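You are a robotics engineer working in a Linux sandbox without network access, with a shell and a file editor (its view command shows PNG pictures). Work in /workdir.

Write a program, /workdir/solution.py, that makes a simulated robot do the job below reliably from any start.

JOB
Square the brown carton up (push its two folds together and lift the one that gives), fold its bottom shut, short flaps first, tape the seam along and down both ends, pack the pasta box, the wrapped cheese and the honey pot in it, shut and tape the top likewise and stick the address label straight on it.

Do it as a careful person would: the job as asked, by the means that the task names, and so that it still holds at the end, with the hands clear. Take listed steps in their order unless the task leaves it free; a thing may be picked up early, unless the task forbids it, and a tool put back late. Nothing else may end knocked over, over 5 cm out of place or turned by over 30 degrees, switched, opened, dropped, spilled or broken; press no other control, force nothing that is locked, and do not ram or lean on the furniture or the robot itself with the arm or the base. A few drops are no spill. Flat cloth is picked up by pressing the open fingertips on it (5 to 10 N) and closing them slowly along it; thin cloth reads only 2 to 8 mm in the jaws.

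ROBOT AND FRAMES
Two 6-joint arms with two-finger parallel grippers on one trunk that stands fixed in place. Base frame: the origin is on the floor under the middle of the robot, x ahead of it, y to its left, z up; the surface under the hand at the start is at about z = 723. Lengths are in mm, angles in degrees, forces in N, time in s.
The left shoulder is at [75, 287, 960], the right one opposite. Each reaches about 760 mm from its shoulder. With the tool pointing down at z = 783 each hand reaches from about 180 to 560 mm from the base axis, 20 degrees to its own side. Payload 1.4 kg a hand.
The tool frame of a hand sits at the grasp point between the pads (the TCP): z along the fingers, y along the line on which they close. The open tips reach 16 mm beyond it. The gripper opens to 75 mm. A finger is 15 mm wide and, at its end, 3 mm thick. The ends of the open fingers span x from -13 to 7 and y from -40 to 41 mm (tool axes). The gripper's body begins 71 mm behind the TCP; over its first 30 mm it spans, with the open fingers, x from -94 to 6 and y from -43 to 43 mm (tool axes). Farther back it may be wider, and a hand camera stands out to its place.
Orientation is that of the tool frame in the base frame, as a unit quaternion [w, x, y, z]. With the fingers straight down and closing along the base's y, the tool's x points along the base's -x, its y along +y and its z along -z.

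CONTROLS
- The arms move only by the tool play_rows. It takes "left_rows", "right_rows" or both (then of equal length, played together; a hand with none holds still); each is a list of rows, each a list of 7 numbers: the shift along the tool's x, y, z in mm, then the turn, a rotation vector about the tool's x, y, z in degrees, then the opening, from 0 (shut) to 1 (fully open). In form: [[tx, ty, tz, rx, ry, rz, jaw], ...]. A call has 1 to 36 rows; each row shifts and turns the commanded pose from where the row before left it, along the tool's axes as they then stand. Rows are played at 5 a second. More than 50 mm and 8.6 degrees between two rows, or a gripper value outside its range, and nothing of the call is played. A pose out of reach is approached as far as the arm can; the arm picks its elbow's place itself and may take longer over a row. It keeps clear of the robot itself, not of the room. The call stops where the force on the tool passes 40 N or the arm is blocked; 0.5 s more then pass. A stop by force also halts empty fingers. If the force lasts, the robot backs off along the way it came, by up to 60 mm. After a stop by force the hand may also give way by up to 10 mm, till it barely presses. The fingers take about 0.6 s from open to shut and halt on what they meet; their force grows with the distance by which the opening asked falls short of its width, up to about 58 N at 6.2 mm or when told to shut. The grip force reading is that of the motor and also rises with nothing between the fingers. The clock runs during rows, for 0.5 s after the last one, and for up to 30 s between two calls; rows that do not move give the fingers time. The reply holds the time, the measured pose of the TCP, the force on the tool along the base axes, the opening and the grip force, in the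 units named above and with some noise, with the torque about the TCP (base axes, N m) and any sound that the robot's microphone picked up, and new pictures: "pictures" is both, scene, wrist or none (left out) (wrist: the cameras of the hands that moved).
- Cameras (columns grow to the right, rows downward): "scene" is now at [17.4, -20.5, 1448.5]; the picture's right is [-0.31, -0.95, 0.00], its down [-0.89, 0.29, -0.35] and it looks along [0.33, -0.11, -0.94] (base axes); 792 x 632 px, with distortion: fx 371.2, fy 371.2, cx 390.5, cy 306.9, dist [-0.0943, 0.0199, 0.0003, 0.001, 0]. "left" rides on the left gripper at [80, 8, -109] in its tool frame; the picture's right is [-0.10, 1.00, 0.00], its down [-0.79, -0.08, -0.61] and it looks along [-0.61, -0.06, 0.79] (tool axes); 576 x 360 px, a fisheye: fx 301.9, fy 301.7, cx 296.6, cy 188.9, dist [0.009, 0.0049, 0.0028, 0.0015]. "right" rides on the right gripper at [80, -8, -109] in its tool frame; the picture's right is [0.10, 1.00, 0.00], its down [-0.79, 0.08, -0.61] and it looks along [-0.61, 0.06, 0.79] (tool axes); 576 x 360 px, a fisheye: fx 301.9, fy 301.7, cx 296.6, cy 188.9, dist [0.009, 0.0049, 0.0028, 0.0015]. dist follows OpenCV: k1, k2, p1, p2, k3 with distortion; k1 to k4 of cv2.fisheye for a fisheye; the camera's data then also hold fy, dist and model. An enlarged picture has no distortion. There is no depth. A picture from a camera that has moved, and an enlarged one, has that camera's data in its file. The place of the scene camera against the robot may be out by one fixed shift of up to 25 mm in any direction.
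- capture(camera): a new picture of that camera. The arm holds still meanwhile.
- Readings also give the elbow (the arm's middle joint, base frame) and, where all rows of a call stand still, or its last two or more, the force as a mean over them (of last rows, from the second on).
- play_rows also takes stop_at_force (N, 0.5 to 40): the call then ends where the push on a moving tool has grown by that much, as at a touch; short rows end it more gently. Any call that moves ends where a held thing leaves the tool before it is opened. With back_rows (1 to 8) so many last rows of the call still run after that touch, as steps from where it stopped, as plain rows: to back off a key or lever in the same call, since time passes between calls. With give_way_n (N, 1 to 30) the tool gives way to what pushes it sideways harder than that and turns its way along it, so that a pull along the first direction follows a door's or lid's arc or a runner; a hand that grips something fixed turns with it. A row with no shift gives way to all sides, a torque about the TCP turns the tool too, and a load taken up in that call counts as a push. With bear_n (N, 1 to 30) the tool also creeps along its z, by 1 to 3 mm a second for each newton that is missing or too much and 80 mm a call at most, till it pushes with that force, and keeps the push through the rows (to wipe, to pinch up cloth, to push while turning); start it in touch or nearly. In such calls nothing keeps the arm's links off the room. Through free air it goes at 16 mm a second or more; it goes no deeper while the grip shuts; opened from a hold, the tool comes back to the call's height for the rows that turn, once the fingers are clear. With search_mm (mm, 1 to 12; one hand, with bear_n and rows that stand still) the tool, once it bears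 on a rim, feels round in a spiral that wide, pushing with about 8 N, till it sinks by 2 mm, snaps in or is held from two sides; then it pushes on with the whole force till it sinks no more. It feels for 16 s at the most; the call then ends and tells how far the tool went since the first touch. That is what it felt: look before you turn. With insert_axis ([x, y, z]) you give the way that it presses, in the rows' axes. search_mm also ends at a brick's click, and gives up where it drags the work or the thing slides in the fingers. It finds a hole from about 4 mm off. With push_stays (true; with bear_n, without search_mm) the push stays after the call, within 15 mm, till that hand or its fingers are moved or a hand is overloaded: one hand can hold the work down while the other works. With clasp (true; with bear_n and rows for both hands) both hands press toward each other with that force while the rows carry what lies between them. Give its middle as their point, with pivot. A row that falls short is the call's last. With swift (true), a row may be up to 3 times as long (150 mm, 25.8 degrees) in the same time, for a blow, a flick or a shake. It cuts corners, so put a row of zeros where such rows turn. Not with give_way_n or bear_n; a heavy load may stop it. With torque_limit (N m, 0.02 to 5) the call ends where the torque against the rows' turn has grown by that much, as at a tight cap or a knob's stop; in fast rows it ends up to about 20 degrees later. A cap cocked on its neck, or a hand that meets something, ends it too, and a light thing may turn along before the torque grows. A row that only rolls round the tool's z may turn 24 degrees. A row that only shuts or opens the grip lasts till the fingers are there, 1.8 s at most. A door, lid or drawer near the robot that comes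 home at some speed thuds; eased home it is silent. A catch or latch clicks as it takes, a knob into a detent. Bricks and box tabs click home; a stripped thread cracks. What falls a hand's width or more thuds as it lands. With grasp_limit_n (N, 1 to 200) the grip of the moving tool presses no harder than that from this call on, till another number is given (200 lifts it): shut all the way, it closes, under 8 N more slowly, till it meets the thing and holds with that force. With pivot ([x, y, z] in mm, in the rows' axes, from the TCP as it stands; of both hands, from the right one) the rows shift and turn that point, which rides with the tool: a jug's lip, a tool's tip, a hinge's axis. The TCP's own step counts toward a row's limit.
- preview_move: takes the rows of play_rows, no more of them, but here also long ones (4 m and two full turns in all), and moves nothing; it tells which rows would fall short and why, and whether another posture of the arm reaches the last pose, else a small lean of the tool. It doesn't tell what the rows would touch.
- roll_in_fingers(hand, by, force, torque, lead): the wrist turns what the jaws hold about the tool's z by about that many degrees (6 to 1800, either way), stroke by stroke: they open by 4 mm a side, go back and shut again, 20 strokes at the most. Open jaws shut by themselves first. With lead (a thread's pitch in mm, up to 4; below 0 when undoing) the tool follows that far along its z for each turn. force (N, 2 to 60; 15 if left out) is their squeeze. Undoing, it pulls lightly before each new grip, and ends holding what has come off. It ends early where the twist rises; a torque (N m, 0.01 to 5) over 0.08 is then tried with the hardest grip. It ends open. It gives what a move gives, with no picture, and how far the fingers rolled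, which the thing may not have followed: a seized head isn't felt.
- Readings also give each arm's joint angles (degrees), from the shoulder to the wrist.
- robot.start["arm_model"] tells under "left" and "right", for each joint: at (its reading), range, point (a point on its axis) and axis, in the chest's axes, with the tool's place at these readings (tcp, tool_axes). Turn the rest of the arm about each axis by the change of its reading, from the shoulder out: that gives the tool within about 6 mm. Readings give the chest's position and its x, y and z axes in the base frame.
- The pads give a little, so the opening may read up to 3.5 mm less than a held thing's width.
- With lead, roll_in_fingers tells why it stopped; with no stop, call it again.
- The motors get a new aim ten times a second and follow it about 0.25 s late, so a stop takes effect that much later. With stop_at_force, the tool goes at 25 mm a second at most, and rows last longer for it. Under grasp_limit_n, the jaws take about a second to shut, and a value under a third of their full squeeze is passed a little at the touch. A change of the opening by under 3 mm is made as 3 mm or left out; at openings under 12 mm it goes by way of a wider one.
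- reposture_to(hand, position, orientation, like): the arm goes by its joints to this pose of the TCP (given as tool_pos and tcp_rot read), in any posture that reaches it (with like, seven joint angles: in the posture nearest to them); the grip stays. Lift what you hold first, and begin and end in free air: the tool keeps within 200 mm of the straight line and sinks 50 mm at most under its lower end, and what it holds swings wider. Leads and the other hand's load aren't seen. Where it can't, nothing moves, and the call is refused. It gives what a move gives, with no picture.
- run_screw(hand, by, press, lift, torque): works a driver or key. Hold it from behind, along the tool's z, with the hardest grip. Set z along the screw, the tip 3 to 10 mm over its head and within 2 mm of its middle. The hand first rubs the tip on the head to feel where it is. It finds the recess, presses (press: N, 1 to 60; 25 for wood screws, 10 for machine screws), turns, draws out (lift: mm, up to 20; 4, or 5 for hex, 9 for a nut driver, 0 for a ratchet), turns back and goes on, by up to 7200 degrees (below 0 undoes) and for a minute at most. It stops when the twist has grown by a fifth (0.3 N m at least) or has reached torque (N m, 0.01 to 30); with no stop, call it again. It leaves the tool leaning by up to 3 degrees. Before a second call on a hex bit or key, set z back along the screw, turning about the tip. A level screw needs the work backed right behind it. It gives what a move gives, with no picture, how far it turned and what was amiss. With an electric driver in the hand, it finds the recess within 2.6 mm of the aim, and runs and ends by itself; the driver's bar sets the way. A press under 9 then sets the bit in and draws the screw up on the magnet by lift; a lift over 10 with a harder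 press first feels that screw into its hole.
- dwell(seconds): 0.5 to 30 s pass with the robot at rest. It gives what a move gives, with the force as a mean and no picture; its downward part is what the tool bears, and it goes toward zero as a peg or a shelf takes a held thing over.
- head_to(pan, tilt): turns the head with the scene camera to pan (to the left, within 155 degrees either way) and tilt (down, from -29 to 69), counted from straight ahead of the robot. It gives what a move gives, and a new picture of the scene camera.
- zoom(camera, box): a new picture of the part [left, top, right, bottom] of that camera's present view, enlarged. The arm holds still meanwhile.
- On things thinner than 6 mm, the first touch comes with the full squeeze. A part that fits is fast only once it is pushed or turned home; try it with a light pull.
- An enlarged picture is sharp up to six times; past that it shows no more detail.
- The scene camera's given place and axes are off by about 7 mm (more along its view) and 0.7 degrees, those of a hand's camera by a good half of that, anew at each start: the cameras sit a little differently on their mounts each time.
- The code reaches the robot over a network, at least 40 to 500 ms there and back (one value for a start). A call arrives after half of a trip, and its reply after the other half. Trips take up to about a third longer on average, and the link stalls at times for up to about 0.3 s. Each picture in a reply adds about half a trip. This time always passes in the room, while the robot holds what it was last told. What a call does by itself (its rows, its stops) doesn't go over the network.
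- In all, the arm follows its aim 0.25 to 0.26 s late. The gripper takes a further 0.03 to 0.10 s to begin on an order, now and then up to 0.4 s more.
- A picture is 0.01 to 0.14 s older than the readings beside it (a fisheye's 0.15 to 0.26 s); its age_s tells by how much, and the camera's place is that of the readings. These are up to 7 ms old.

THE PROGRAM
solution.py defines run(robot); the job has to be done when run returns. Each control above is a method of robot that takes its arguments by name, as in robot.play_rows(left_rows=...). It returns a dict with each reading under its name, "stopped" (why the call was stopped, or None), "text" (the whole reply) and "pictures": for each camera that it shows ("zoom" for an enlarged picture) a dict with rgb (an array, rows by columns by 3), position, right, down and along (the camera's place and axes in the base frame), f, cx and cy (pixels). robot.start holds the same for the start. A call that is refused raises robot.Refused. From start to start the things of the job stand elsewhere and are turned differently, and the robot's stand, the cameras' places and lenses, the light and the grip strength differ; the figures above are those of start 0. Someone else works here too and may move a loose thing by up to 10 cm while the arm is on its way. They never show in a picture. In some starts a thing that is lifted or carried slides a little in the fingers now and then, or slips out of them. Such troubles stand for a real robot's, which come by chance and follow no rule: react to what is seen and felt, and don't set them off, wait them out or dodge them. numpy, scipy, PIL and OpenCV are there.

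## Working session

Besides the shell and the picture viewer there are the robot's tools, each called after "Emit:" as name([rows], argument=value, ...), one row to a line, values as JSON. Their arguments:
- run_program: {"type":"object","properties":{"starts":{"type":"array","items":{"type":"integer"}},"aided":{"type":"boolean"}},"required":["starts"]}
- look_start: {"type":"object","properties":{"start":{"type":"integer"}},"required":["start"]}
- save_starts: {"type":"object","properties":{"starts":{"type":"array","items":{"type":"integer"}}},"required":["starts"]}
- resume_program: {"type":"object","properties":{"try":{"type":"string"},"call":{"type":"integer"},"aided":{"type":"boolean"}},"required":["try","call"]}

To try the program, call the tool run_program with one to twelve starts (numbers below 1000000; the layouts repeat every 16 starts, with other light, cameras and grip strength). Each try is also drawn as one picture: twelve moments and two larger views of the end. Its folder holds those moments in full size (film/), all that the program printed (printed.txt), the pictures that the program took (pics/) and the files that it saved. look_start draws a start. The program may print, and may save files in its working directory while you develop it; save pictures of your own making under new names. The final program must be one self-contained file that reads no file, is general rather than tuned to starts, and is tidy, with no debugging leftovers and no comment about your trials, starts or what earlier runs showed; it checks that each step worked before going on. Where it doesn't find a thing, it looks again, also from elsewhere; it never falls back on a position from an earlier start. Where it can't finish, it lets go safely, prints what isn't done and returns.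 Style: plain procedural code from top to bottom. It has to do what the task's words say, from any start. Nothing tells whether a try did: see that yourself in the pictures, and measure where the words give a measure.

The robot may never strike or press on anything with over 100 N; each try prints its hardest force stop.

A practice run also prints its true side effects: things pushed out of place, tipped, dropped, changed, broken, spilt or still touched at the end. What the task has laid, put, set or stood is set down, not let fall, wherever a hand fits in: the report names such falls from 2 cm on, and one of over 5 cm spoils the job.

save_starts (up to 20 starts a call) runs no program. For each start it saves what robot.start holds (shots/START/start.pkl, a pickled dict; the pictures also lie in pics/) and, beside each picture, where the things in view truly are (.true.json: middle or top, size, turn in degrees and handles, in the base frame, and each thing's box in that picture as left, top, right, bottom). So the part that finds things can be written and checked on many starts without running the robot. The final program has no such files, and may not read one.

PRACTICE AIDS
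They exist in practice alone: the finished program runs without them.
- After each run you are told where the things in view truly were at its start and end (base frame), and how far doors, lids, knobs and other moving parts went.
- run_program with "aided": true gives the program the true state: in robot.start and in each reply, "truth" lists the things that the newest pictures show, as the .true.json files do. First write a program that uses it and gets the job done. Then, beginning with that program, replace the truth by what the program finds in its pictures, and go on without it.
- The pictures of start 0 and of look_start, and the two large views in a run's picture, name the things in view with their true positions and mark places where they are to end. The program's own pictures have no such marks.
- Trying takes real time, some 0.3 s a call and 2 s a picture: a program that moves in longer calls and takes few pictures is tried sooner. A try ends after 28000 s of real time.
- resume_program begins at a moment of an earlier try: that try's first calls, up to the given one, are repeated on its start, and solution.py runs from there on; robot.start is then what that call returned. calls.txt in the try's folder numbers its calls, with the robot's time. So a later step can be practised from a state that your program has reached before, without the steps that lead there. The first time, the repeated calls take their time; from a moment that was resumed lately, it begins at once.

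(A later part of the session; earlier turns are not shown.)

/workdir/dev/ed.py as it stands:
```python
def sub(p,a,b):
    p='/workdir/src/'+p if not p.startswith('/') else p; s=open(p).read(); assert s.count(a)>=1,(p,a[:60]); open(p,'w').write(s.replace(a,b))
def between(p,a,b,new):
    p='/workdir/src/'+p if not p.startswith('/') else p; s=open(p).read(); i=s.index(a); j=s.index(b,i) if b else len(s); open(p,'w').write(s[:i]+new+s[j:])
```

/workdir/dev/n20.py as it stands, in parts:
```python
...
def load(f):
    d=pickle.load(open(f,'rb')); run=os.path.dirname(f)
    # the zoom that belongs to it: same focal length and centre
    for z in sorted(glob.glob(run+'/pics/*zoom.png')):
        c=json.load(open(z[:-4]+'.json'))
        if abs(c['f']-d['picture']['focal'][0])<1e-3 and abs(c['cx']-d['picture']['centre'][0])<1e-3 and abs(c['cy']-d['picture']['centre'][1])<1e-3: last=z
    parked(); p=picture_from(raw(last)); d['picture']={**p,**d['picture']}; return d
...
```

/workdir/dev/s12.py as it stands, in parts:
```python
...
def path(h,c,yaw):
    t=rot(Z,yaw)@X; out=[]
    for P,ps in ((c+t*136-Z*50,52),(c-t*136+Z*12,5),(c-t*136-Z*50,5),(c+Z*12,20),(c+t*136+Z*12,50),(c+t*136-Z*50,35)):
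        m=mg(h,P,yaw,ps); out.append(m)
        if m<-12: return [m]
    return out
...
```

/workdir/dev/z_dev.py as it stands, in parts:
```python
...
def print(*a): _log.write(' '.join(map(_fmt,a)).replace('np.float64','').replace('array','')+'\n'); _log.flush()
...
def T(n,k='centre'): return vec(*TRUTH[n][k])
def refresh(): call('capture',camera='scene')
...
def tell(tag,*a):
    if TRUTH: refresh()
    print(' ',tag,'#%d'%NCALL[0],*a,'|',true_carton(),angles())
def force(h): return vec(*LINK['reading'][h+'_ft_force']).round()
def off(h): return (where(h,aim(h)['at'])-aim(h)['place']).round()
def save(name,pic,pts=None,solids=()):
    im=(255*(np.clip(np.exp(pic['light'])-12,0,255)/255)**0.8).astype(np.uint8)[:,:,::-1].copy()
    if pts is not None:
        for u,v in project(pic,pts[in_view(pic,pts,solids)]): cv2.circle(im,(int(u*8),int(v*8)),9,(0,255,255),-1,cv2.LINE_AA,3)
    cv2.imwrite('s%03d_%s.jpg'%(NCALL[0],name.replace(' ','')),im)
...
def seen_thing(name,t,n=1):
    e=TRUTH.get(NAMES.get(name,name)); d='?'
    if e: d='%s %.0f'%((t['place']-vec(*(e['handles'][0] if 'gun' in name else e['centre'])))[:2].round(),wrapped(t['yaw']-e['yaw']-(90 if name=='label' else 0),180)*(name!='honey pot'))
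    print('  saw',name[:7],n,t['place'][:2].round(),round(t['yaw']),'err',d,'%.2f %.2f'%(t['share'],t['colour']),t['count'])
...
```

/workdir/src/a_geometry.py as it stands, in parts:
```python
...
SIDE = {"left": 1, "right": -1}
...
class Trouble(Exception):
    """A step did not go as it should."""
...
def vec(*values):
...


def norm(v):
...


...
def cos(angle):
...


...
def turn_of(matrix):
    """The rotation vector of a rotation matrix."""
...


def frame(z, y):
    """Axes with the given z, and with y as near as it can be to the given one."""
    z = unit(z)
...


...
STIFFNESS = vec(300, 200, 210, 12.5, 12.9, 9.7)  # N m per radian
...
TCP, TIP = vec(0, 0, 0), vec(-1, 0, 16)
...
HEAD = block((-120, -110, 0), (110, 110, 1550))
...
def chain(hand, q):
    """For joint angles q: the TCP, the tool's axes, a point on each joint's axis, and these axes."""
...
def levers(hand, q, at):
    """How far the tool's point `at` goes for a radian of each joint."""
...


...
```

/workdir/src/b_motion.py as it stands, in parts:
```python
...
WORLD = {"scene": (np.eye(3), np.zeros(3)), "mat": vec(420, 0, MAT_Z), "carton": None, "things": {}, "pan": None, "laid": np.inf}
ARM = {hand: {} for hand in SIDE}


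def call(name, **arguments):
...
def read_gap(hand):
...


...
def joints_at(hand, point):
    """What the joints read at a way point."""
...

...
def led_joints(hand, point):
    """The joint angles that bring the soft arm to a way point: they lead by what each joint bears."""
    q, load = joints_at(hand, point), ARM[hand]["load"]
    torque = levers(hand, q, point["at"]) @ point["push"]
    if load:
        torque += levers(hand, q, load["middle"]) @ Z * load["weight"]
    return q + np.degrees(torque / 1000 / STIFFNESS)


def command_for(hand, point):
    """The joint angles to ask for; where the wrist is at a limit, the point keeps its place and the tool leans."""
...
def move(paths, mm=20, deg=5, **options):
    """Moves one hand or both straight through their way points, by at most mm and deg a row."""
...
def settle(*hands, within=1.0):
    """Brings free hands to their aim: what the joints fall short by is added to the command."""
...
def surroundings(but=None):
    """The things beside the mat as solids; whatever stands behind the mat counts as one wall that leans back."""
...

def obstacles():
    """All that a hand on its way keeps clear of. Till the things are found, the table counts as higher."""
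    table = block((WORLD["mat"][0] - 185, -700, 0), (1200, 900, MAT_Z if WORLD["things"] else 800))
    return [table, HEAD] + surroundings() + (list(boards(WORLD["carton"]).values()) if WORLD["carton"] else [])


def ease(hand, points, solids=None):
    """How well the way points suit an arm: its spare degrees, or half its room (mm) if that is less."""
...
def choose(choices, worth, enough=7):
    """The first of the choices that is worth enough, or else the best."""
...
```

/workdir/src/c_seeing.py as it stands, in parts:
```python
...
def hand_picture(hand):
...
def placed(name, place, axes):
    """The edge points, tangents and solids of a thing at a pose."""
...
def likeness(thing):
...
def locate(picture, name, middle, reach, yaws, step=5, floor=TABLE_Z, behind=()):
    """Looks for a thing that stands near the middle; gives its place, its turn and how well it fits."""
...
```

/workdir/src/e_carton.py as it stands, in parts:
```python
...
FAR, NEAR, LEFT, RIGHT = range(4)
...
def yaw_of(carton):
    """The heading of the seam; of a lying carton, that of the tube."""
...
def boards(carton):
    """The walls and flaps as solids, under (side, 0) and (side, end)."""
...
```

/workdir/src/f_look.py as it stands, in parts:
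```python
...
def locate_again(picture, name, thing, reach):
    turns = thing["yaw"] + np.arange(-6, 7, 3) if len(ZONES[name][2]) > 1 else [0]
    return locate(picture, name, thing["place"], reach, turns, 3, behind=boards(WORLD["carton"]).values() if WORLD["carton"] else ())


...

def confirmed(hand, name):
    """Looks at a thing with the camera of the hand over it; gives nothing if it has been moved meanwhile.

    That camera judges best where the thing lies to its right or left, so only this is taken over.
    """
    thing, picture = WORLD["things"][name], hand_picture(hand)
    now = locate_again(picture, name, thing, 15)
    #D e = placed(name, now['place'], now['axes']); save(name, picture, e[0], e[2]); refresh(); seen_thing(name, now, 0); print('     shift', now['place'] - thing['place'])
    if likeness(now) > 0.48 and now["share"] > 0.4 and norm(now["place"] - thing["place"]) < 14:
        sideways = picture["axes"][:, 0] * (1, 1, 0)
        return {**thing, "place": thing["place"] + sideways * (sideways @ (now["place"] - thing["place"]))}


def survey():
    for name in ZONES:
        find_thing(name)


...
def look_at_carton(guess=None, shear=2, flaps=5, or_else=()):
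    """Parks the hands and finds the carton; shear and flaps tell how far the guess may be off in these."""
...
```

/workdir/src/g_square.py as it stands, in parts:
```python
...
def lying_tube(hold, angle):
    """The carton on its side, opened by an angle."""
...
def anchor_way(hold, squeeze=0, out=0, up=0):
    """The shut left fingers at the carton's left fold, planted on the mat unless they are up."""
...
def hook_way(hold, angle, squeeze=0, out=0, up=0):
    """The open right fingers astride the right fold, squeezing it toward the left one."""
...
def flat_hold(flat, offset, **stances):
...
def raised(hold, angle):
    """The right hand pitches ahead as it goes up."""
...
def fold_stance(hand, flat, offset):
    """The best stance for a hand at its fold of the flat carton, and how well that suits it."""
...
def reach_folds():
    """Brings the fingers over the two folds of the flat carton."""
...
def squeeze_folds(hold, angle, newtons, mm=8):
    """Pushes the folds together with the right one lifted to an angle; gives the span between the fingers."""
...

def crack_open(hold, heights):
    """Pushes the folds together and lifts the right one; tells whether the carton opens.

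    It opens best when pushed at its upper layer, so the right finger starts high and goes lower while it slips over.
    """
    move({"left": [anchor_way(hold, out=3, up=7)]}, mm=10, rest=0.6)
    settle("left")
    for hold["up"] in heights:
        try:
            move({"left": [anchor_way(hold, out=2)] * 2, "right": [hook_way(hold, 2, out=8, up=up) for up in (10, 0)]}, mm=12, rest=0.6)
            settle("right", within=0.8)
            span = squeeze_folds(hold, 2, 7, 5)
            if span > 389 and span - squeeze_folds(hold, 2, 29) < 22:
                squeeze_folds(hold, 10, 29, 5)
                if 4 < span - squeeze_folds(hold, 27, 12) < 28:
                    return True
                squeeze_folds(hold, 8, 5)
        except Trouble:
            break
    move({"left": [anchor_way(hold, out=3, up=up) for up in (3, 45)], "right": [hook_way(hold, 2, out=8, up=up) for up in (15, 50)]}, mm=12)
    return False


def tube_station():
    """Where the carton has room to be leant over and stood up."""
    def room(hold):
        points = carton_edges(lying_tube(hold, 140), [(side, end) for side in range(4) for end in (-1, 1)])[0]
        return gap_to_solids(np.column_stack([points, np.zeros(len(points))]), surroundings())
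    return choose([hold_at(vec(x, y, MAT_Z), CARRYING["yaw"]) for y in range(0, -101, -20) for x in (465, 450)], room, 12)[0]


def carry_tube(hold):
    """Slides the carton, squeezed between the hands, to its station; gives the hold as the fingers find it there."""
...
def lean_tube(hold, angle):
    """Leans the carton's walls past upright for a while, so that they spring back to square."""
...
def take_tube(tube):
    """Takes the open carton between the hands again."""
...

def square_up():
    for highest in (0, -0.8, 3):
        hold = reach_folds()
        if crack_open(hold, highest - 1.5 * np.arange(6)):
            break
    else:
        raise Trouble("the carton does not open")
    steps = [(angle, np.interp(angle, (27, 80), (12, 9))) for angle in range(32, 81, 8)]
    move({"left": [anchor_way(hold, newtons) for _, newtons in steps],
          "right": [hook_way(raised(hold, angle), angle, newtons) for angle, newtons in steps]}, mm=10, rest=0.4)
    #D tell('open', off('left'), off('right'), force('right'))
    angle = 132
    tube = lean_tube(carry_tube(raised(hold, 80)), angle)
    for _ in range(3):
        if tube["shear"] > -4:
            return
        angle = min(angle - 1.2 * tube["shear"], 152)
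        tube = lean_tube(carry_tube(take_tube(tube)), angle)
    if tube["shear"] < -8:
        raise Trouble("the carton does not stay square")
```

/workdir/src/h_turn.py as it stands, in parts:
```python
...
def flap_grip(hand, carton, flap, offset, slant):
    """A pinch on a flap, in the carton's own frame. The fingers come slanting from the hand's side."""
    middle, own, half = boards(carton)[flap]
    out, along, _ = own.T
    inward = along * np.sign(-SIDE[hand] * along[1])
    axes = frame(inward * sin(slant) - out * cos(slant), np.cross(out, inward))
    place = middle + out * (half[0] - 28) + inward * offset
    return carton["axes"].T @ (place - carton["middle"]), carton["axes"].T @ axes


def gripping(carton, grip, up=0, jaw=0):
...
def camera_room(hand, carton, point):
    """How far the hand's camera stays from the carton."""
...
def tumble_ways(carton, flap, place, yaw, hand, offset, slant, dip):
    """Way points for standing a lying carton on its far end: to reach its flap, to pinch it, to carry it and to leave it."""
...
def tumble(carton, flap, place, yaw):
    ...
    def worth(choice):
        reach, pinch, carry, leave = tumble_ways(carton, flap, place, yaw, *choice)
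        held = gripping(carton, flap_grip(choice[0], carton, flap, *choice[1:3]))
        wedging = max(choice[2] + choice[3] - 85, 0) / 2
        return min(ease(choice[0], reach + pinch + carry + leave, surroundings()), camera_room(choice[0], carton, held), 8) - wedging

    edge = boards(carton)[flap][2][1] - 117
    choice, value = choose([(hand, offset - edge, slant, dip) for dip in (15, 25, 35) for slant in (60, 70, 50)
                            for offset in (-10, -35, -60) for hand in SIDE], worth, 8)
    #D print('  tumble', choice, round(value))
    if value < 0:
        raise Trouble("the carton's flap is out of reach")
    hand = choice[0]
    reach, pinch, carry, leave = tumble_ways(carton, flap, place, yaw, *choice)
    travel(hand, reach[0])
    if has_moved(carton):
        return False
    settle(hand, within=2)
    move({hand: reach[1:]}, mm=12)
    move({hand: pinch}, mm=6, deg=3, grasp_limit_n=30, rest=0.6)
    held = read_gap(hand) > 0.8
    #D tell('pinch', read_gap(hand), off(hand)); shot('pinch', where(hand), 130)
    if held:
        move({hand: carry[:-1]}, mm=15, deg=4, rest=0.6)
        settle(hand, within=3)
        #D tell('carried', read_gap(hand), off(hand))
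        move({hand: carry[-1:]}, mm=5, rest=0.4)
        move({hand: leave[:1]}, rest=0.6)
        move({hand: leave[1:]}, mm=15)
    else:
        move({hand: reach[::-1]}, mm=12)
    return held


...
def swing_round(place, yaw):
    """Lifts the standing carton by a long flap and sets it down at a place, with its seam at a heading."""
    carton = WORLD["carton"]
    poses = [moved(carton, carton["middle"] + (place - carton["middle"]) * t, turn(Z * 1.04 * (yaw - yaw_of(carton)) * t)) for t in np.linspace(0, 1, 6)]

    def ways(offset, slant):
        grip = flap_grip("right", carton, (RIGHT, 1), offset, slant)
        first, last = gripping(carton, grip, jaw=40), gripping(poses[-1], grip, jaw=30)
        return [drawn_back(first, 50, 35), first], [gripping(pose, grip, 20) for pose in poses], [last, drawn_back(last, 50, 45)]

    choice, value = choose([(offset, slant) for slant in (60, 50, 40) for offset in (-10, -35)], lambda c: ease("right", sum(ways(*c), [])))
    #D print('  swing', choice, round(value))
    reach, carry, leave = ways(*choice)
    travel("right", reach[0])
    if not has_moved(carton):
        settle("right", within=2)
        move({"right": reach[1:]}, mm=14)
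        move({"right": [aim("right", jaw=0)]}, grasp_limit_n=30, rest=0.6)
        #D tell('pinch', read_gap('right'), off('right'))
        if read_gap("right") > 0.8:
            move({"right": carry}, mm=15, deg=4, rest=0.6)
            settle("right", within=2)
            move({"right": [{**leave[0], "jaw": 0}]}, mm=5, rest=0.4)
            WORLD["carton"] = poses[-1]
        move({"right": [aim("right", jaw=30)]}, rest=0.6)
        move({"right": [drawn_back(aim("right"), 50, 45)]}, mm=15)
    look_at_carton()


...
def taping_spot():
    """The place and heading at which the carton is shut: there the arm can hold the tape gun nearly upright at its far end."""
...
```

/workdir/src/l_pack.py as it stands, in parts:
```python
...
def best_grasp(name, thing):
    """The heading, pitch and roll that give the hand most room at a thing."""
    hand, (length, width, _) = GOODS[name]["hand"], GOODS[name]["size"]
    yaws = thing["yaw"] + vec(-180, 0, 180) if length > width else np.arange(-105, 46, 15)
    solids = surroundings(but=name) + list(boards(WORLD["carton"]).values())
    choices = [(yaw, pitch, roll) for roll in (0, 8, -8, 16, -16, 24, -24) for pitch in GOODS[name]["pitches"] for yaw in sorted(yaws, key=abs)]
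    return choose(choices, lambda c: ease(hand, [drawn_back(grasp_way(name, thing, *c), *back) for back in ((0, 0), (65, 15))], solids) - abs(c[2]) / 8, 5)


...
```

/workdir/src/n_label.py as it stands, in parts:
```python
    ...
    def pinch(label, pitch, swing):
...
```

View /workdir/pics/m.png

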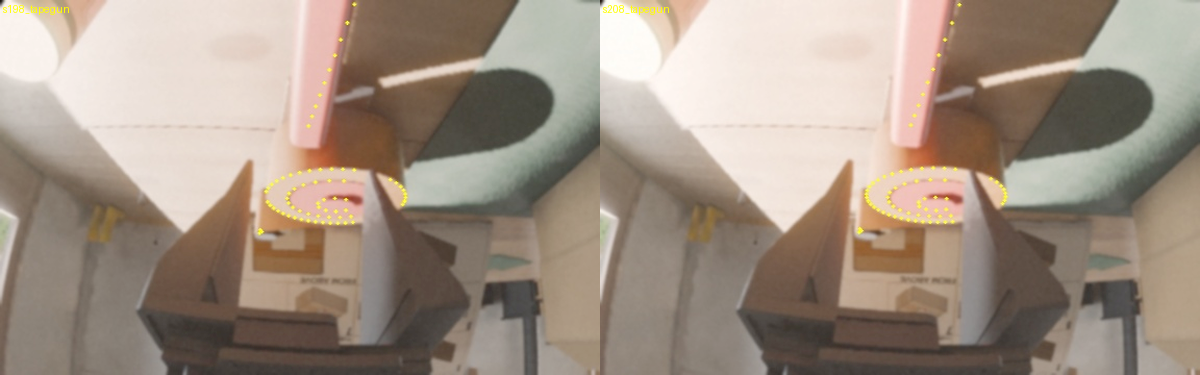

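```bash
cd /workdir && cat dev/new.py; cat > dev/n30.py <<'E'
exec(open('/workdir/dev/new.py').read())
import pickle,glob,re
for d in sorted(glob.glob('/workdir/runs/101_start*')):
    S=pickle.load(open(d+'/mark_survey.pkl','rb'))
    for h in SIDE: ARM[h].update(S['ARM'][h])
    WORLD.update(S['WORLD'])
    flat=WORLD['flat']
    offset,_=choose((-10, -25, 10, -40, 25, 40), lambda offset: min(fold_stance(hand, flat, offset)[1] for hand in SIDE), 6)
    hold=flat_hold(flat,offset,left=fold_stance('left',flat,offset)[0],right=fold_stance('right',flat,offset)[0])
    o=[]
    for h,w in (('left',anchor_way(hold,29)),('right',hook_way(hold,2,29))):
        p0,r0=chain(h,joints_at(h,w))[:2]; p1,r1=chain(h,command_for(h,w))[:2]
        o.append('%s %.0fmm %.0fdeg %s'%(h[0],norm(p1-p0),norm(turn_of(r0.T@r1)),(command_for(h,w)-joints_at(h,w)).round()))
    print(d[-8:],round(flat['yaw']),offset,*o)
E
python3 dev/n30.py; grep -h "sq #.* 2 29" runs/101*/log.txt | cut -c1-90
```

```text
"offline: loads the new sources"
import glob,json,pickle,sys,time,os
for _f in sorted(glob.glob('/workdir/src/[a-y]_*.py')): exec(compile(open(_f).read(),_f,'exec'))
np.set_printoptions(precision=1,suppress=True,linewidth=220)
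def raw(f):
    c=json.load(open(f[:-4]+'.json')); c['rgb']=cv2.imread(f)[:,:,::-1].copy(); return c
def blank():
    for h in SIDE: ARM[h].update(errors=np.zeros(17),trim=np.zeros(6),load=None)
    WORLD['scene']=(np.eye(3),np.zeros(3))
def set_reading(**poses):
    r=LINK['reading']=LINK['reading'] or {}
    for h,(p,R,g) in poses.items():
        x,y,z,w=Rotation.from_matrix(R).as_quat(); r.update({h+'_tool_pos':list(p),h+'_tcp_rot':[w,x,y,z],h+'_finger_gap':g})
def parked(): set_reading(**{h:(vec(330,520*s,1010),pointing(h,10,yaw=35*s),75) for h,s in SIDE.items()})
def rgb_of(pic): return (255*(np.clip(np.exp(pic['light'])-12,0,255)/255)**0.7).astype(np.uint8)
def overlay(pic,pts,solids=(),size=400,pad=30,mark=True):
    seen=in_view(pic,pts,solids); uv=project(pic,pts); ok=uv[seen] if seen.sum()>3 else uv; lo,hi=ok.min(0)-pad,ok.max(0)+pad; c=(lo+hi)/2; s=size/(hi-lo).max()
    im=cv2.warpAffine(rgb_of(pic),np.array([[s,0,size/2-s*c[0]],[0,s,size/2-s*c[1]]]),(size,size),flags=cv2.INTER_AREA)
    for u,v in (uv[seen]-c)*s+size/2:
        if mark: cv2.circle(im,(int(u*8),int(v*8)),8,(255,255,0),-1,cv2.LINE_AA,3)
    return im
def sheet(ims,cols=4,labels=None):
    for i,l in enumerate(labels or []): cv2.putText(ims[i],str(l),(3,13),0,0.45,(0,255,255))
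    ims=list(ims)+[ims[0]*0]*(-len(ims)%cols)
    cv2.imwrite('/workdir/pics/m.png',np.vstack([np.hstack(ims[i:i+cols]) for i in range(0,len(ims),cols)])[:,:,::-1])
MATS={0:(360,-115),1:(410,-65),2:(510,35),3:(510,85),4:(410,-65),5:(410,-15),6:(410,-15),7:(410,-15),8:(510,35),9:(510,85),10:(460,-15),11:(410,85),12:(510,-15),13:(460,-15),14:(410,-15),15:(410,35)}
def layout(st): return pickle.load(open(f'/workdir/runs/06{4+st//8}_start{st}/D.pkl','rb'))['truth']
def true_flat(TR):
    g=lambda k:vec(*TR[k]['pivot']); yaw=heading(g('back top flap')+g('back bottom flap')-g('left top flap')-g('left bottom flap'))+90; v=turn(Z*yaw)@Y
    C=((g('back top flap')+g('back bottom flap'))/2+vec(*TR['back wall']['centre']))/2+v*80; D=((g('left top flap')+g('left bottom flap'))/2+vec(*TR['left wall']['centre']))/2-v*120
    return vec(*((C+D)/2)[:2],MAT_Z),yaw
blank()
NAMES={'pasta box':'pasta box','wrapped cheese':'wrapped cheese','honey pot':'honey pot','tape gun':'red tape gun','label':'address label'}
def true_things(TR):
    o={}
    for n,t in NAMES.items():
        e=TR[t]; P=vec(*(e['handles'][0] if 'gun' in n else e['centre'])[:2],720); yaw=e['yaw']+(90 if n=='label' else 0); A=turn(Z*yaw)
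        o[n]=dict(place=P,axes=A,yaw=yaw,solids=placed(n,P,A)[2],share=0.8,colour=0.8,count=99)
    return o
1_start1 20 40 l 71mm 16deg [  1.   0.  -1. -14.  -7.   5.] r 103mm 29deg [  2.   1.   1.  11. -23.   9.]
_start10 -1 -10 l 48mm 14deg [  2.   2.   1.  -0. -12.   5.] r 100mm 26deg [  2.  -1.  -1. -11. -22.   9.]
_start11 14 -10 l 45mm 14deg [  1.   1.   0.  -3. -13.   5.] r 94mm 25deg [  3.  -0.  -0.  -4. -23.   9.]
1_start2 -25 -10 l 90mm 23deg [  2.   3.   2.  10. -14.   6.] r 141mm 32deg [  1.  -1.  -2. -24. -16.   8.]
1_start4 -9 -10 l 44mm 12deg [  2.   1.   0.  -5. -11.   5.] r 81mm 25deg [  1.  -0.  -0.  -2. -24.   9.]
1_start6 6 -25 l 47mm 13deg [  1.   1.  -0.  -7. -11.   5.] r 85mm 26deg [  2.   0.  -0.  -0. -24.   9.]
1_start7 6 -10 l 67mm 17deg [  1.   0.  -1. -13. -11.   5.] r 83mm 26deg [  2.   0.   0.   0. -24.   9.]
1_start8 0 -10 l 60mm 16deg [  2.   2.   1.   3. -13.   5.] r 101mm 26deg [  2.  -0.  -1.  -9. -22.  10.]
  sq #94 0.0 2 29 [10.  1. -1.] [-16.  13.  -3.] 387.1 [  8. -22.   5.] | [360. -78. 730.]
  sq #85 -1.5 2 29 [-8. -7. -5.] [10. 16.  5.] 385.6 [ -3. -26.  -1.] | [453.  34. 730.] y
  sq #77 0.0 2 29 [  3. -44.  17.] [-34.  92.  25.] 267.3 [ 2.  0. -0.] | [446.  50. 730.]
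  sq #91 -3.0 2 29 [  3. -45.  19.] [-36.  87.  21.] 270.7 [-2. -1.  0.] | [446.  53. 730.
  sq #100 -4.5 2 29 [  5. -46.  18.] [-17.  82.  17.] 278.7 [ 1. -1.  2.] | [446.  51. 730
  sq #109 -6.0 2 29 [  3. -47.  18.] [-43.  69.  12.] 285.2 [-2. -1.  2.] | [446.  50. 730
  sq #135 -0.8 2 29 [-3. -1. -2.] [-4. 24.  3.] 383.6 [  6. -19.   0.] | [445.  52. 731.] 
  sq #112 -2.3 2 29 [-14.  -8.  -7.] [17.  9.  9.] 380.8 [-15. -25.  -2.] | [515.  23. 730
  sq #127 -3.8 2 29 [23. 19.  3.] [37. 70. 22.] 357.3 [-6. -3.  1.] | [537.  58. 730.] yaw
  sq #136 -5.3 2 29 [20. 15.  4.] [39. 67. 21.] 353.9 [-6. -3.  3.] | [537.  55. 730.] yaw
  sq #145 -6.8 2 29 [22. 17.  4.] [36. 68. 23.] 356.3 [-6. -2.  3.] | [542.  64. 730.] yaw
  sq #154 -8.3 2 29 [22. 17.  4.] [39. 68. 23.] 354.8 [ 1. -0.  2.] | [551.  77. 730.] yaw
  sq #83 -1.5 2 29 [-8. -1. -3.] [ 3. 18.  2.] 387.8 [  2. -22.  -1.] | [ 370. -107.  730.
  sq #78 0.0 2 29 [-2. -3. -1.] [-4. 18.  1.] 387.2 [  6. -22.  -2.] | [379. -41. 730.] ya
  sq #77 0.0 2 29 [ 4. -3. -1.] [-1. 15.  1.] 389.9 [  3. -22.  -0.] | [326. -60. 730.] ya
  sq #75 0.0 2 29 [-9. -5. -4.] [ 3. 19.  4.] 384.3 [ -8. -26.   4.] | [507.  40. 730.] ya
```

```bash
cd /workdir && sed -n '/MARK survey/,$p' runs/101_start11/log.txt | cut -c1-120 | sed 's/ B .*//' | head -10; grep -h -B1 -A3 "folds" runs/101_start{1,10,4,6,7,8}/log.txt | grep -E "folds|sq .* 2 7" | cut -c1-100; grep -A2 "  cal " runs/101_start11/log.txt; grep "saw" runs/101_start11/log.txt | head -5
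```

```text
MARK survey 63 t 128 16:28
  flat [443.4  73. ] 14.3 0.86 0.63 158
  folds -10 {'left': (([10., 25.,  0.]), 8), 'right': (([20., 15.,  0.]), 8)}
  flat [443.4  73. ] 14.2 0.86 0.60 148
  sq #75 0.0 2 7 [-3. -2. -2.] [-2. 10.  2.] 396.7 [-6. -6.  2.] | [442.  81. 730.] yaw -75 wall 2
  sq #77 0.0 2 29 [  3. -44.  17.] [-34.  92.  25.] 267.3 [ 2.  0. -0.] | [446.  50. 730.] yaw -76 wall 2
  sq #82 -1.5 2 7 [-2. -7. -1.] [-3. 19.  3.] 381.9 [3. 1. 2.] | [446.  50. 730.] yaw -76 wall 2
  sq #89 -3.0 2 7 [-2. -4. -2.] [-3. 15.  2.] 389.4 [-3. -3.  4.] | [446.  50. 731.] yaw -76 wall 2
  sq #91 -3.0 2 29 [  3. -45.  19.] [-36.  87.  21.] 270.7 [-2. -1.  0.] | [446.  53. 730.] yaw -76 wall 2
  sq #98 -4.5 2 7 [-2. -9.  0.] [-5.  0.  0.] 398.5 [-6. -6. 18.] | [446.  52. 731.] yaw -76 wall 2
  folds 40 {'left': (([10., 25.,  0.]), 24), 'right': (([10., 15.,  0.]), 3)}
  folds 10 {'left': (([ 0., 25.,  0.]), 10), 'right': (([10., 15.,  0.]), 7)}
  sq #92 0.0 2 7 [ 3.  2. -2.] [-9.  6. -2.] 399.5 [ 5. -6. -2.] | [360. -79. 730.] yaw -67 wall 2 B
  folds -10 {'left': (([10., 25.,  0.]), 14), 'right': (([10., 15.,  0.]), 25)}
  sq #79 0.0 2 7 [-5. -6. -3.] [ 6. 23.  5.] 379.4 [-3. -2.  2.] | [450.  30. 730.] yaw 89 wall 2 B 
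  sq #83 -1.5 2 7 [-5. -3. -4.] [3. 7. 1.] 397.8 [-8. -8.  5.] | [450.  33. 730.] yaw 89 wall 2 B 0 
  folds -10 {'left': (([10., 25.,  0.]), 18), 'right': (([10., 15.,  0.]), 11)}
  sq #76 0.0 2 7 [-6.  2. -3.] [ 2. 20.  3.] 388.9 [-2. -1. -1.] | [ 370. -108.  730.] yaw 81 wall 2
  sq #81 -1.5 2 7 [-6.  2. -3.] [ 2. 12.  1.] 397.1 [-4. -4.  1.] | [ 370. -107.  730.] yaw 81 wall 
  folds -25 {'left': (([10., 25.,  0.]), 21), 'right': (([30., 15.,  0.]), 9)}
  sq #76 0.0 2 7 [-4. -2. -2.] [-5.  9. -1.] 397.0 [ 3. -4. -1.] | [378. -43. 730.] yaw -84 wall 2 B
  folds -10 {'left': (([ 0., 15.,  0.]), 13), 'right': (([20., 15.,  0.]), 12)}
  sq #75 0.0 2 7 [ 2. -0. -2.] [-1.  9.  0.] 398.8 [ 3. -6. -1.] | [326. -60. 730.] yaw -84 wall 2 B
  folds -10 {'left': (([20., 25.,  0.]), 10), 'right': (([30., 15.,  0.]), 8)}
  sq #73 0.0 2 7 [-7.  1. -3.] [ 3. 11.  2.] 398.4 [-8. -8.  2.] | [506.  40. 730.] yaw -90 wall 2 B
  cal 20 10 [409.3  80.4 723. ] -0.2 
   [-0.3  0.8 -0.  -1.  -2.4  1.1 -2.2  0.3 -1.6  0.2 -1.  -2.4  2.9  0.1  0.5  0.  -0.1] 
   [-0.3  0.8  0.6  1.3  1.2  1.5  2.7  0.8 -3.7 -0.3 -1.4  1.6  2.5 -4.7 -0.2 -0.  -0. ]
  saw pasta b 1 [383. 423.] -46 err [ 3. -3.] -1 0.81 0.86 113
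  saw wrapped 1 [408. 550.] 28 err [ 4. -3.] -1 0.67 0.85 82
  saw label 1 [524. 416.] -26 err [ 3. -5.] -1 0.55 0.80 105
  saw honey p 1 [ 349. -377.] 0 err [-6. -4.] -0 0.67 0.73 52
  saw tape gu 1 [ 304. -255.] 3 err [-4. -4.] -0 0.87 0.98 118
```

```bash
cd /workdir && python3 - <<'E'
from PIL import Image
import glob
fs=[sorted(glob.glob(f'runs/101_start{s}/s*_pinch.jpg'))[-1] for s in (6,7,8,4)]
ims=[Image.open(f).resize((480,480*Image.open(f).height//Image.open(f).width)) for f in fs]
o=Image.new('RGB',(960,2*ims[0].height))
for i,m in enumerate(ims): o.paste(m,(480*(i%2),ims[0].height*(i//2)))
o.save('pics/m.png'); print(fs)
E
```

```text
['runs/101_start6/s317_pinch.jpg', 'runs/101_start7/s322_pinch.jpg', 'runs/101_start8/s291_pinch.jpg', 'runs/101_start4/s317_pinch.jpg']
```

View /workdir/pics/m.png

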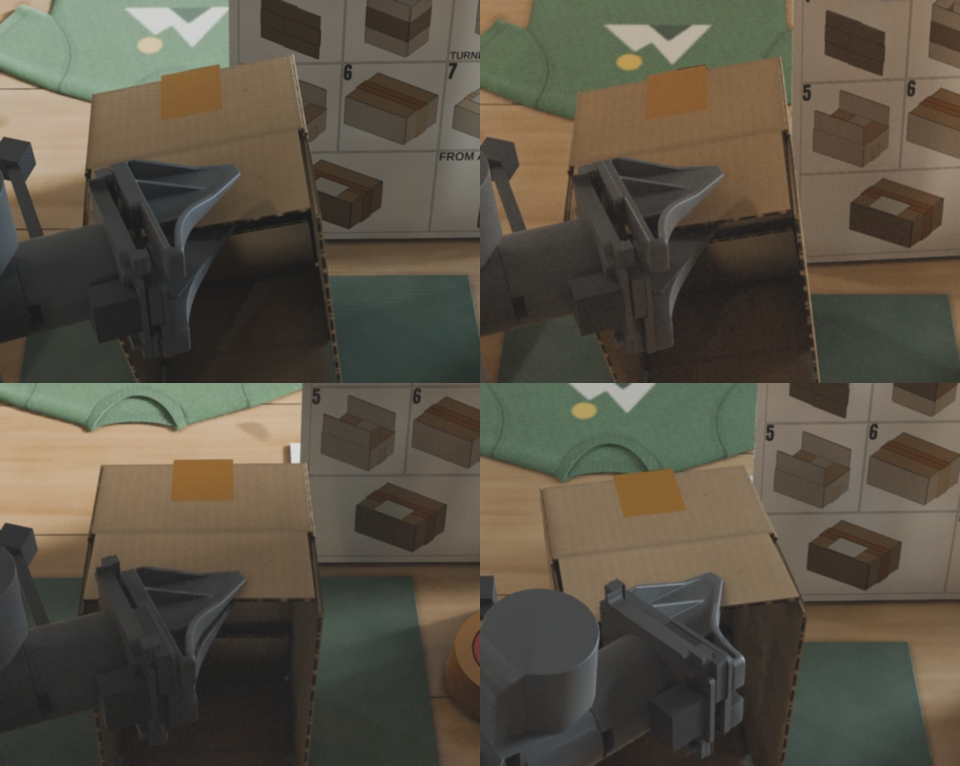

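```bash
cd /workdir && for s in 4 8 10; do echo -- $s; grep -E "held (lifted|near)|inside|inhand" runs/101_start$s/log.txt | sed "s/('true', //;s/ model / m /;s/ in hand//;s/  held//" | awk '/inhand/{printf "%s/%s ",$2,$3; next}{print substr($0,1,112)}'; echo; done
cat > dev/n31.py <<'E'
exec(open('/workdir/dev/new.py').read())
def table(carton,flap,place,yaw):
    edge = boards(carton)[flap][2][1] - 117; o=[]
    for slant in (50,55,60,65,70):
        best=max(((min(ease(h,sum(tumble_ways(carton,flap,place,yaw,h,off-edge,slant,dip),[]),surroundings()),camera_room(h,carton,gripping(carton,flap_grip(h,carton,flap,off-edge,slant)))),h[0],off,dip) for h in SIDE for off in (-10,-35,-60) for dip in (15,25,35)))
        o.append('%d: %.0f %s%d/%d'%(slant,*best))
    return ' | '.join(o)
for d in sorted(glob.glob('/workdir/runs/101_start*')):
    if not os.path.exists(d+'/mark_square_up.pkl'): continue
    S=pickle.load(open(d+'/mark_square_up.pkl','rb'))
    for h in SIDE: ARM[h].update(S['ARM'][h])
    WORLD.update(S['WORLD']); c=WORLD['carton']
    place = vec(np.clip(WORLD["mat"][0] - 50, 420, 440), np.clip(0, WORLD["mat"][1] - 80, WORLD["mat"][1] + 80), 0)
    print(d[-7:],c['middle'][:2].round(),round(yaw_of(c)),table(c,(LEFT,-1),place,0))
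    if os.path.exists(d+'/mark_tape_bottom.pkl'):
        c=[pickle.load(open(f,'rb'))['found'] for f in sorted(glob.glob(d+'/d*_carton.pkl'))]; c=[x for x in c if x['axes'][2,2]<0.5 and x['upper'][0]>80][0]
        print('    end',c['middle'][:2].round(),table(c,(NEAR,-1),*taping_spot()))
E
python3 dev/n31.py
```

```text
-- 4
2.5/0.41 2.3/0.38 2.8/0.49 1.8/0.43  lifted #350 [  3. -10.  21.] m [ 3.  0. 20.] tilt 0 [ 1.  1. -2.] 51.0 ([ 19., 276.,  54.]), 89, 0)
 near #362 [11.  3. 21.] m [ 3.  0. 20.] tilt 11 [-1.  1.  0.] 51.0 ([ 24., -25.,   2.]), 0, 11)
  inside pasta box [ 20.2 -25.8 -43. ] 1.0 0.68 0.72 112 ([ 20., -26., -16.]), 1, 3)
 lifted #389 [13. -2. 10.] m [ 3.  0. 11.] tilt 0 [ 1.  1. -3.] 50.1 ([ -9., 429.,  42.]), -22, 0)
 near #399 [13.  2. 12.] m [ 3.  0. 11.] tilt 1 [-1. -0.  3.] 50.1 ([ -2.,  22., -10.]), -1, 1)
  inside wrapped cheese [ -3.   22.5 -43. ] 0.0 0.64 0.69 82 ([ -2.,  23., -26.]), -1, 0)
 lifted #422 [18. -1.  6.] m [11.  0. 11.] tilt 0 [ 0. -0. -1.] 51.6 ([ -74., -524.,   54.]), -43, 0)
 near #434 [19.  1.  5.] m [11.  0. 11.] tilt 1 [-3. -1. -1.] 51.6 ([83., 22., -2.]), -34, 1)
  inside honey pot [ 84.4  23.1 -43. ] -8.7 0.51 0.74 52 ([ 86.,  23., -14.]), -34, 0)
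2.8/0.41 2.8/0.38 2.8/0.49 1.8/0.38 
-- 8
2.3/0.24 1.3/0.31 2.5/0.51 2.5/0.42  lifted #323 [14.  3. 20.] m [ 4.  0. 21.] tilt 0 [ 1. -0. -2.] 51.0 ([ 87., 434.,  52.]), -20, 0)
 near #334 [13.  7. 18.] m [ 4.  0. 21.] tilt 12 [-1.  0.  2.] 51.0 ([ 22., -27.,   6.]), 0, 12)
  inside pasta box [ 15.2 -26.3 -43. ] 4.2 0.66 0.72 112 ([ 17., -26., -14.]), 5, 5)
 lifted #362 [13.  4. 11.] m [ 2.  0. 12.] tilt 0 [-0.  0. -4.] 50.0 ([ 69., 283.,  40.]), -9, 0)
 near #372 [12.  7. 18.] m [ 2.  0. 12.] tilt 2 [-1. -2.  1.] 50.0 ([ -4.,  18., -18.]), 0, 2)
  inside wrapped cheese [ -3.   19.8 -43. ] 0.2 0.62 0.76 82 ([ -2.,  21., -26.]), 0, 0)
 lifted #398 [17.  8.  5.] m [11.  0. 10.] tilt 0 [ 1. -1. -0.] 51.7 ([-155., -465.,   56.]), 36, 0)
 near #411 [18.  8.  3.] m [11.  0. 10.] tilt 1 [-2. -4. -2.] 51.7 ([81., 21., -0.]), 36, 1)
  inside honey pot [ 82.5  22.7 -43. ] -13.9 0.44 0.70 53 ([ 85.,  22., -14.]), 36, 0)
2.5/0.25 1.0/0.26 2.3/0.58 1.8/0.45 
-- 10
1.8/0.23 2.0/0.21 2.3/0.50 1.0/0.50  lifted #360 [ 9. -5. 23.] m [ 6.  0. 22.] tilt 1 [ 2. -1. -4.] 51.3 ([200., 330.,  48.]), -60, 1)
 near #374 [ 9.  1. 21.] m [ 6.  0. 22.] tilt 12 [-2.  2.  4.] 51.3 ([ 21., -25.,   8.]), 0, 12)
  inside pasta box [ 18.5 -28.5 -43. ] 3.8 0.73 0.69 113 ([ 18., -28., -14.]), 4, 4)
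 lifted #404 [ 6. -5. 12.] m [ 2.  0. 12.] tilt 0 [ 1. -0. -2.] 49.9 ([ -0., 343.,  42.]), -49, 0)
 near #417 [ 5.  0. 11.] m [ 2.  0. 12.] tilt 1 [-1.  0.  3.] 49.9 ([-4., 20., -8.]), 0, 1)
  inside wrapped cheese [ -1.9  20.  -43. ] 0.4 0.61 0.75 82 ([ -2.,  20., -26.]), 0, 0)
 lifted #440 [13. -0. 10.] m [12.  0. 10.] tilt 0 [ 0. -2. -1.] 51.3 ([-120., -471.,   54.]), 32, 0)
 near #452 [14.  0.  7.] m [12.  0. 10.] tilt 1 [-2. -1.  1.] 51.3 ([83., 21.,  2.]), 45, 1)
  inside honey pot [ 82.9  20.5 -43. ] -13.3 0.46 0.79 52 ([ 84.,  20., -14.]), 46, 0)
1.5/0.28 1.5/0.21 1.8/0.48 1.8/0.45 
_start1 [437. -84.] -10 50: -12 l-10/35 | 55: 5 l-10/35 | 60: 7 l-10/35 | 65: 12 l-10/35 | 70: 15 l-10/35
start10 [473. -13.] -7 50: -4 r-10/35 | 55: 1 l-10/35 | 60: 11 l-10/35 | 65: 15 l-10/35 | 70: 18 l-10/35
    end [510.  19.] 50: 24 l-10/35 | 55: 26 l-10/35 | 60: 26 l-35/35 | 65: 25 l-35/35 | 70: 26 l-35/35
start11 [428. -14.] -4 50: -11 r-60/35 | 55: -14 l-60/35 | 60: -12 l-60/35 | 65: -5 l-60/35 | 70: 5 l-60/35
_start4 [448. -59.] -13 50: -12 l-10/35 | 55: 5 l-10/35 | 60: 14 l-10/35 | 65: 16 l-10/35 | 70: 19 l-10/35
    end [493. -25.] 50: 31 l-35/35 | 55: 30 l-35/35 | 60: 27 l-35/35 | 65: 24 l-10/35 | 70: 22 l-35/35
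_start6 [476. -21.] -8 50: -11 l-10/35 | 55: 4 l-10/35 | 60: 14 l-10/35 | 65: 16 l-10/35 | 70: 19 l-10/35
    end [512.  27.] 50: 24 l-10/35 | 55: 26 l-10/35 | 60: 25 l-35/35 | 65: 25 l-35/35 | 70: 26 l-60/35
_start7 [444. -22.] -8 50: -12 l-10/35 | 55: -0 l-60/35 | 60: 6 l-60/35 | 65: 10 l-60/35 | 70: 13 l-35/35
    end [511.  29.] 50: 24 l-10/35 | 55: 25 l-10/35 | 60: 25 l-10/35 | 65: 25 l-35/35 | 70: 26 l-35/35
_start8 [485. -15.] -7 50: -12 r-10/35 | 55: -12 r-10/35 | 60: 8 l-10/35 | 65: 16 l-10/35 | 70: 19 l-10/35
    end [512.  25.] 50: 24 l-10/35 | 55: 26 l-10/35 | 60: 25 l-35/35 | 65: 25 l-35/35 | 70: 26 l-60/35
```

```bash
cd /workdir && cp -r src src_101 && python3 - <<'E'
exec(open('dev/ed.py').read())
# --- lead cap
sub('b_motion.py','''    """The joint angles that bring the soft arm to a way point: they lead by what each joint bears."""''',
 '''    """The joint angles that bring the soft arm to a way point: they lead by what each joint bears, as far as the robot allows."""''')
sub('b_motion.py','''    return q + np.degrees(torque / 1000 / STIFFNESS)
''','''    give = torque / 1000 / STIFFNESS
    return q + np.degrees(give) * MOST_LEAD / max(norm(give @ levers(hand, q, TCP)), MOST_LEAD)
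''')
sub('b_motion.py','''ARM = {hand: {} for hand in SIDE}
''','''ARM = {hand: {} for hand in SIDE}
MOST_LEAD = 108.0
''')
# --- confirmed
between('f_look.py','def confirmed','def survey','''def confirmed(hand, name):
    """Looks at a thing with the camera of the hand over it; gives nothing if it may have been moved meanwhile.

    That camera judges best where the thing lies to its right or left, so only this is taken over.
    If it fails twice at one place, the scene camera has found the thing there twice and is right.
    """
    thing, picture = WORLD["things"][name], hand_picture(hand)
    now = locate(picture, name, thing["place"], 15, [thing["yaw"]], 3, behind=carton_solids())
    #D e = placed(name, now['place'], now['axes']); save(name, picture, e[0], e[2]); refresh(); seen_thing(name, now, 0); print('     shift', now['place'] - thing['place'])
    if likeness(now) > 0.48 and now["share"] > 0.4 and norm(now["place"] - thing["place"]) < 14:
        sideways = picture["axes"][:, 0] * (1, 1, 0)
        return {**thing, "place": thing["place"] + sideways * np.clip(sideways @ (now["place"] - thing["place"]), -7, 7)}
    doubted, WORLD["doubted"] = WORLD.get("doubted", 0), thing["place"]
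    return thing if norm(thing["place"] - doubted) < 4 else None


''')
sub('f_look.py','behind=boards(WORLD["carton"]).values() if WORLD["carton"] else ())','behind=carton_solids())')
sub('b_motion.py','''    return [table, HEAD] + surroundings() + (list(boards(WORLD["carton"]).values()) if WORLD["carton"] else [])
''','''    return [table, HEAD] + surroundings() + carton_solids()
''')
sub('b_motion.py','''def obstacles():''','''def carton_solids():
    return list(boards(WORLD["carton"]).values()) if WORLD["carton"] else []


def obstacles():''')
sub('l_pack.py','list(boards(WORLD["carton"]).values())','carton_solids()')
sub('n_label.py','list(boards(WORLD["carton"]).values())','carton_solids()')
# --- square up
between('g_square.py','def crack_open','def tube_station','''def crack_open(hold):
    """Pushes the folds together and lifts the right one; tells whether the carton opens."""
    move({"left": [anchor_way(hold, out=3, up=7)]}, mm=10, rest=0.6)
    settle("left")
    move({"left": [anchor_way(hold, out=2)] * 2, "right": [hook_way(hold, 2, out=8, up=up) for up in (10, 0)]}, mm=12, rest=0.6)
    settle("right", within=0.8)
    span = squeeze_folds(hold, 2, 7, 5)
    if span > 389 and span - squeeze_folds(hold, 2, 29) < 22:
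        squeeze_folds(hold, 10, 29, 5)
        if 4 < span - squeeze_folds(hold, 27, 12) < 28:
            return True
        squeeze_folds(hold, 8, 5)
    move({"left": [anchor_way(hold, out=3, up=up) for up in (3, 45)], "right": [hook_way(hold, 2, out=8, up=up) for up in (15, 50)]}, mm=12)
    return False


def open_flat():
    """Opens the flat carton to near square between the hands; gives their hold.

    It opens best when pushed at its upper layer, so the right finger starts high and goes lower while it slips over.
    """
    for up in (-0.5, -2, -3.5, -5, -1.2, -2.7, -4.2, -6.5, 2, 0.5):
        hold = {**reach_folds(), "up": up}
        if crack_open(hold):
            steps = [(angle, np.interp(angle, (27, 80), (12, 9))) for angle in range(32, 81, 8)]
            WORLD["carton"] = lying_tube(hold, 60)
            move({"left": [anchor_way(hold, newtons) for _, newtons in steps],
                  "right": [hook_way(raised(hold, angle), angle, newtons) for angle, newtons in steps]}, mm=10, rest=0.4)
            #D tell('open', off('left'), off('right'), force('right'))
            return raised(hold, 80)
    raise Trouble("the carton does not open")


''')
between('g_square.py','def square_up',None,'''def square_up():
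    hold, angle = take_tube(look_at_carton(shear=25)) if WORLD["carton"] else open_flat(), 132
    tube = lean_tube(carry_tube(hold), angle)
    for _ in range(3):
        if tube["shear"] > -4:
            return
        angle = min(angle - 1.2 * tube["shear"], 152)
        tube = lean_tube(carry_tube(take_tube(tube)), angle)
    if tube["shear"] < -8:
        raise Trouble("the carton does not stay square")
''')
# --- tumble
sub('h_turn.py','''    """A pinch on a flap, in the carton's own frame. The fingers come slanting from the hand's side."""''',
 '''    """A pinch on a flap, in the carton's own frame. The fingers come slanting from the hand's side, their roots clear of its edge."""''')
sub('h_turn.py','out * (half[0] - 28) + inward * offset','out * (half[0] - np.clip(86 * cos(slant) - 13, 19, 28)) + inward * offset')
between('h_turn.py','        wedging = max','    hand = choice[0]','''        return min(ease(choice[0], reach + pinch + carry + leave, surroundings()), camera_room(choice[0], carton, held))

    edge, leans = boards(carton)[flap][2][1] - 117, ((60, 15), (60, 25), (65, 15), (65, 25), (60, 35), (65, 35), (70, 25), (70, 35))
    choice, value = choose([(hand, offset - edge, slant, dip) for slant, dip in leans for offset in (-10, -35, -60) for hand in SIDE], worth, 3.5)
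    #D print('  tumble', choice, round(value))
    if value < 0:
        return False
''')
sub('h_turn.py','''    held = read_gap(hand) > 0.8
''','''    held = 0.8 < read_gap(hand) < 9
''')
sub('h_turn.py','''        move({hand: reach[::-1]}, mm=12)
''','''        move({hand: pinch[::-1] + reach[::-1]}, mm=8)
''')
sub('h_turn.py','if read_gap("right") > 0.8:','if 0.8 < read_gap("right") < 9:')
E
grep -n "def run" -A3 src/y_run.py; grep -rn "WORLD\[\"laid\"\]" src | cut -c1-120
```

```text
src/e_carton.py:70:        edges += [((WORLD["laid"], s * TAPE / 2, z + 2.5), (a, s * TAPE / 2, z + 2.5)) for s in (-1, 
src/j_tape.py:236:    along, WORLD["laid"] = roll_on(carton, -60, -85, 14), -70
src/j_tape.py:240:    WORLD["laid"] = -LENGTH / 2
src/j_tape.py:251:    WORLD["laid"] = 45
src/j_tape.py:279:    bare, WORLD["laid"] = None, np.inf
```

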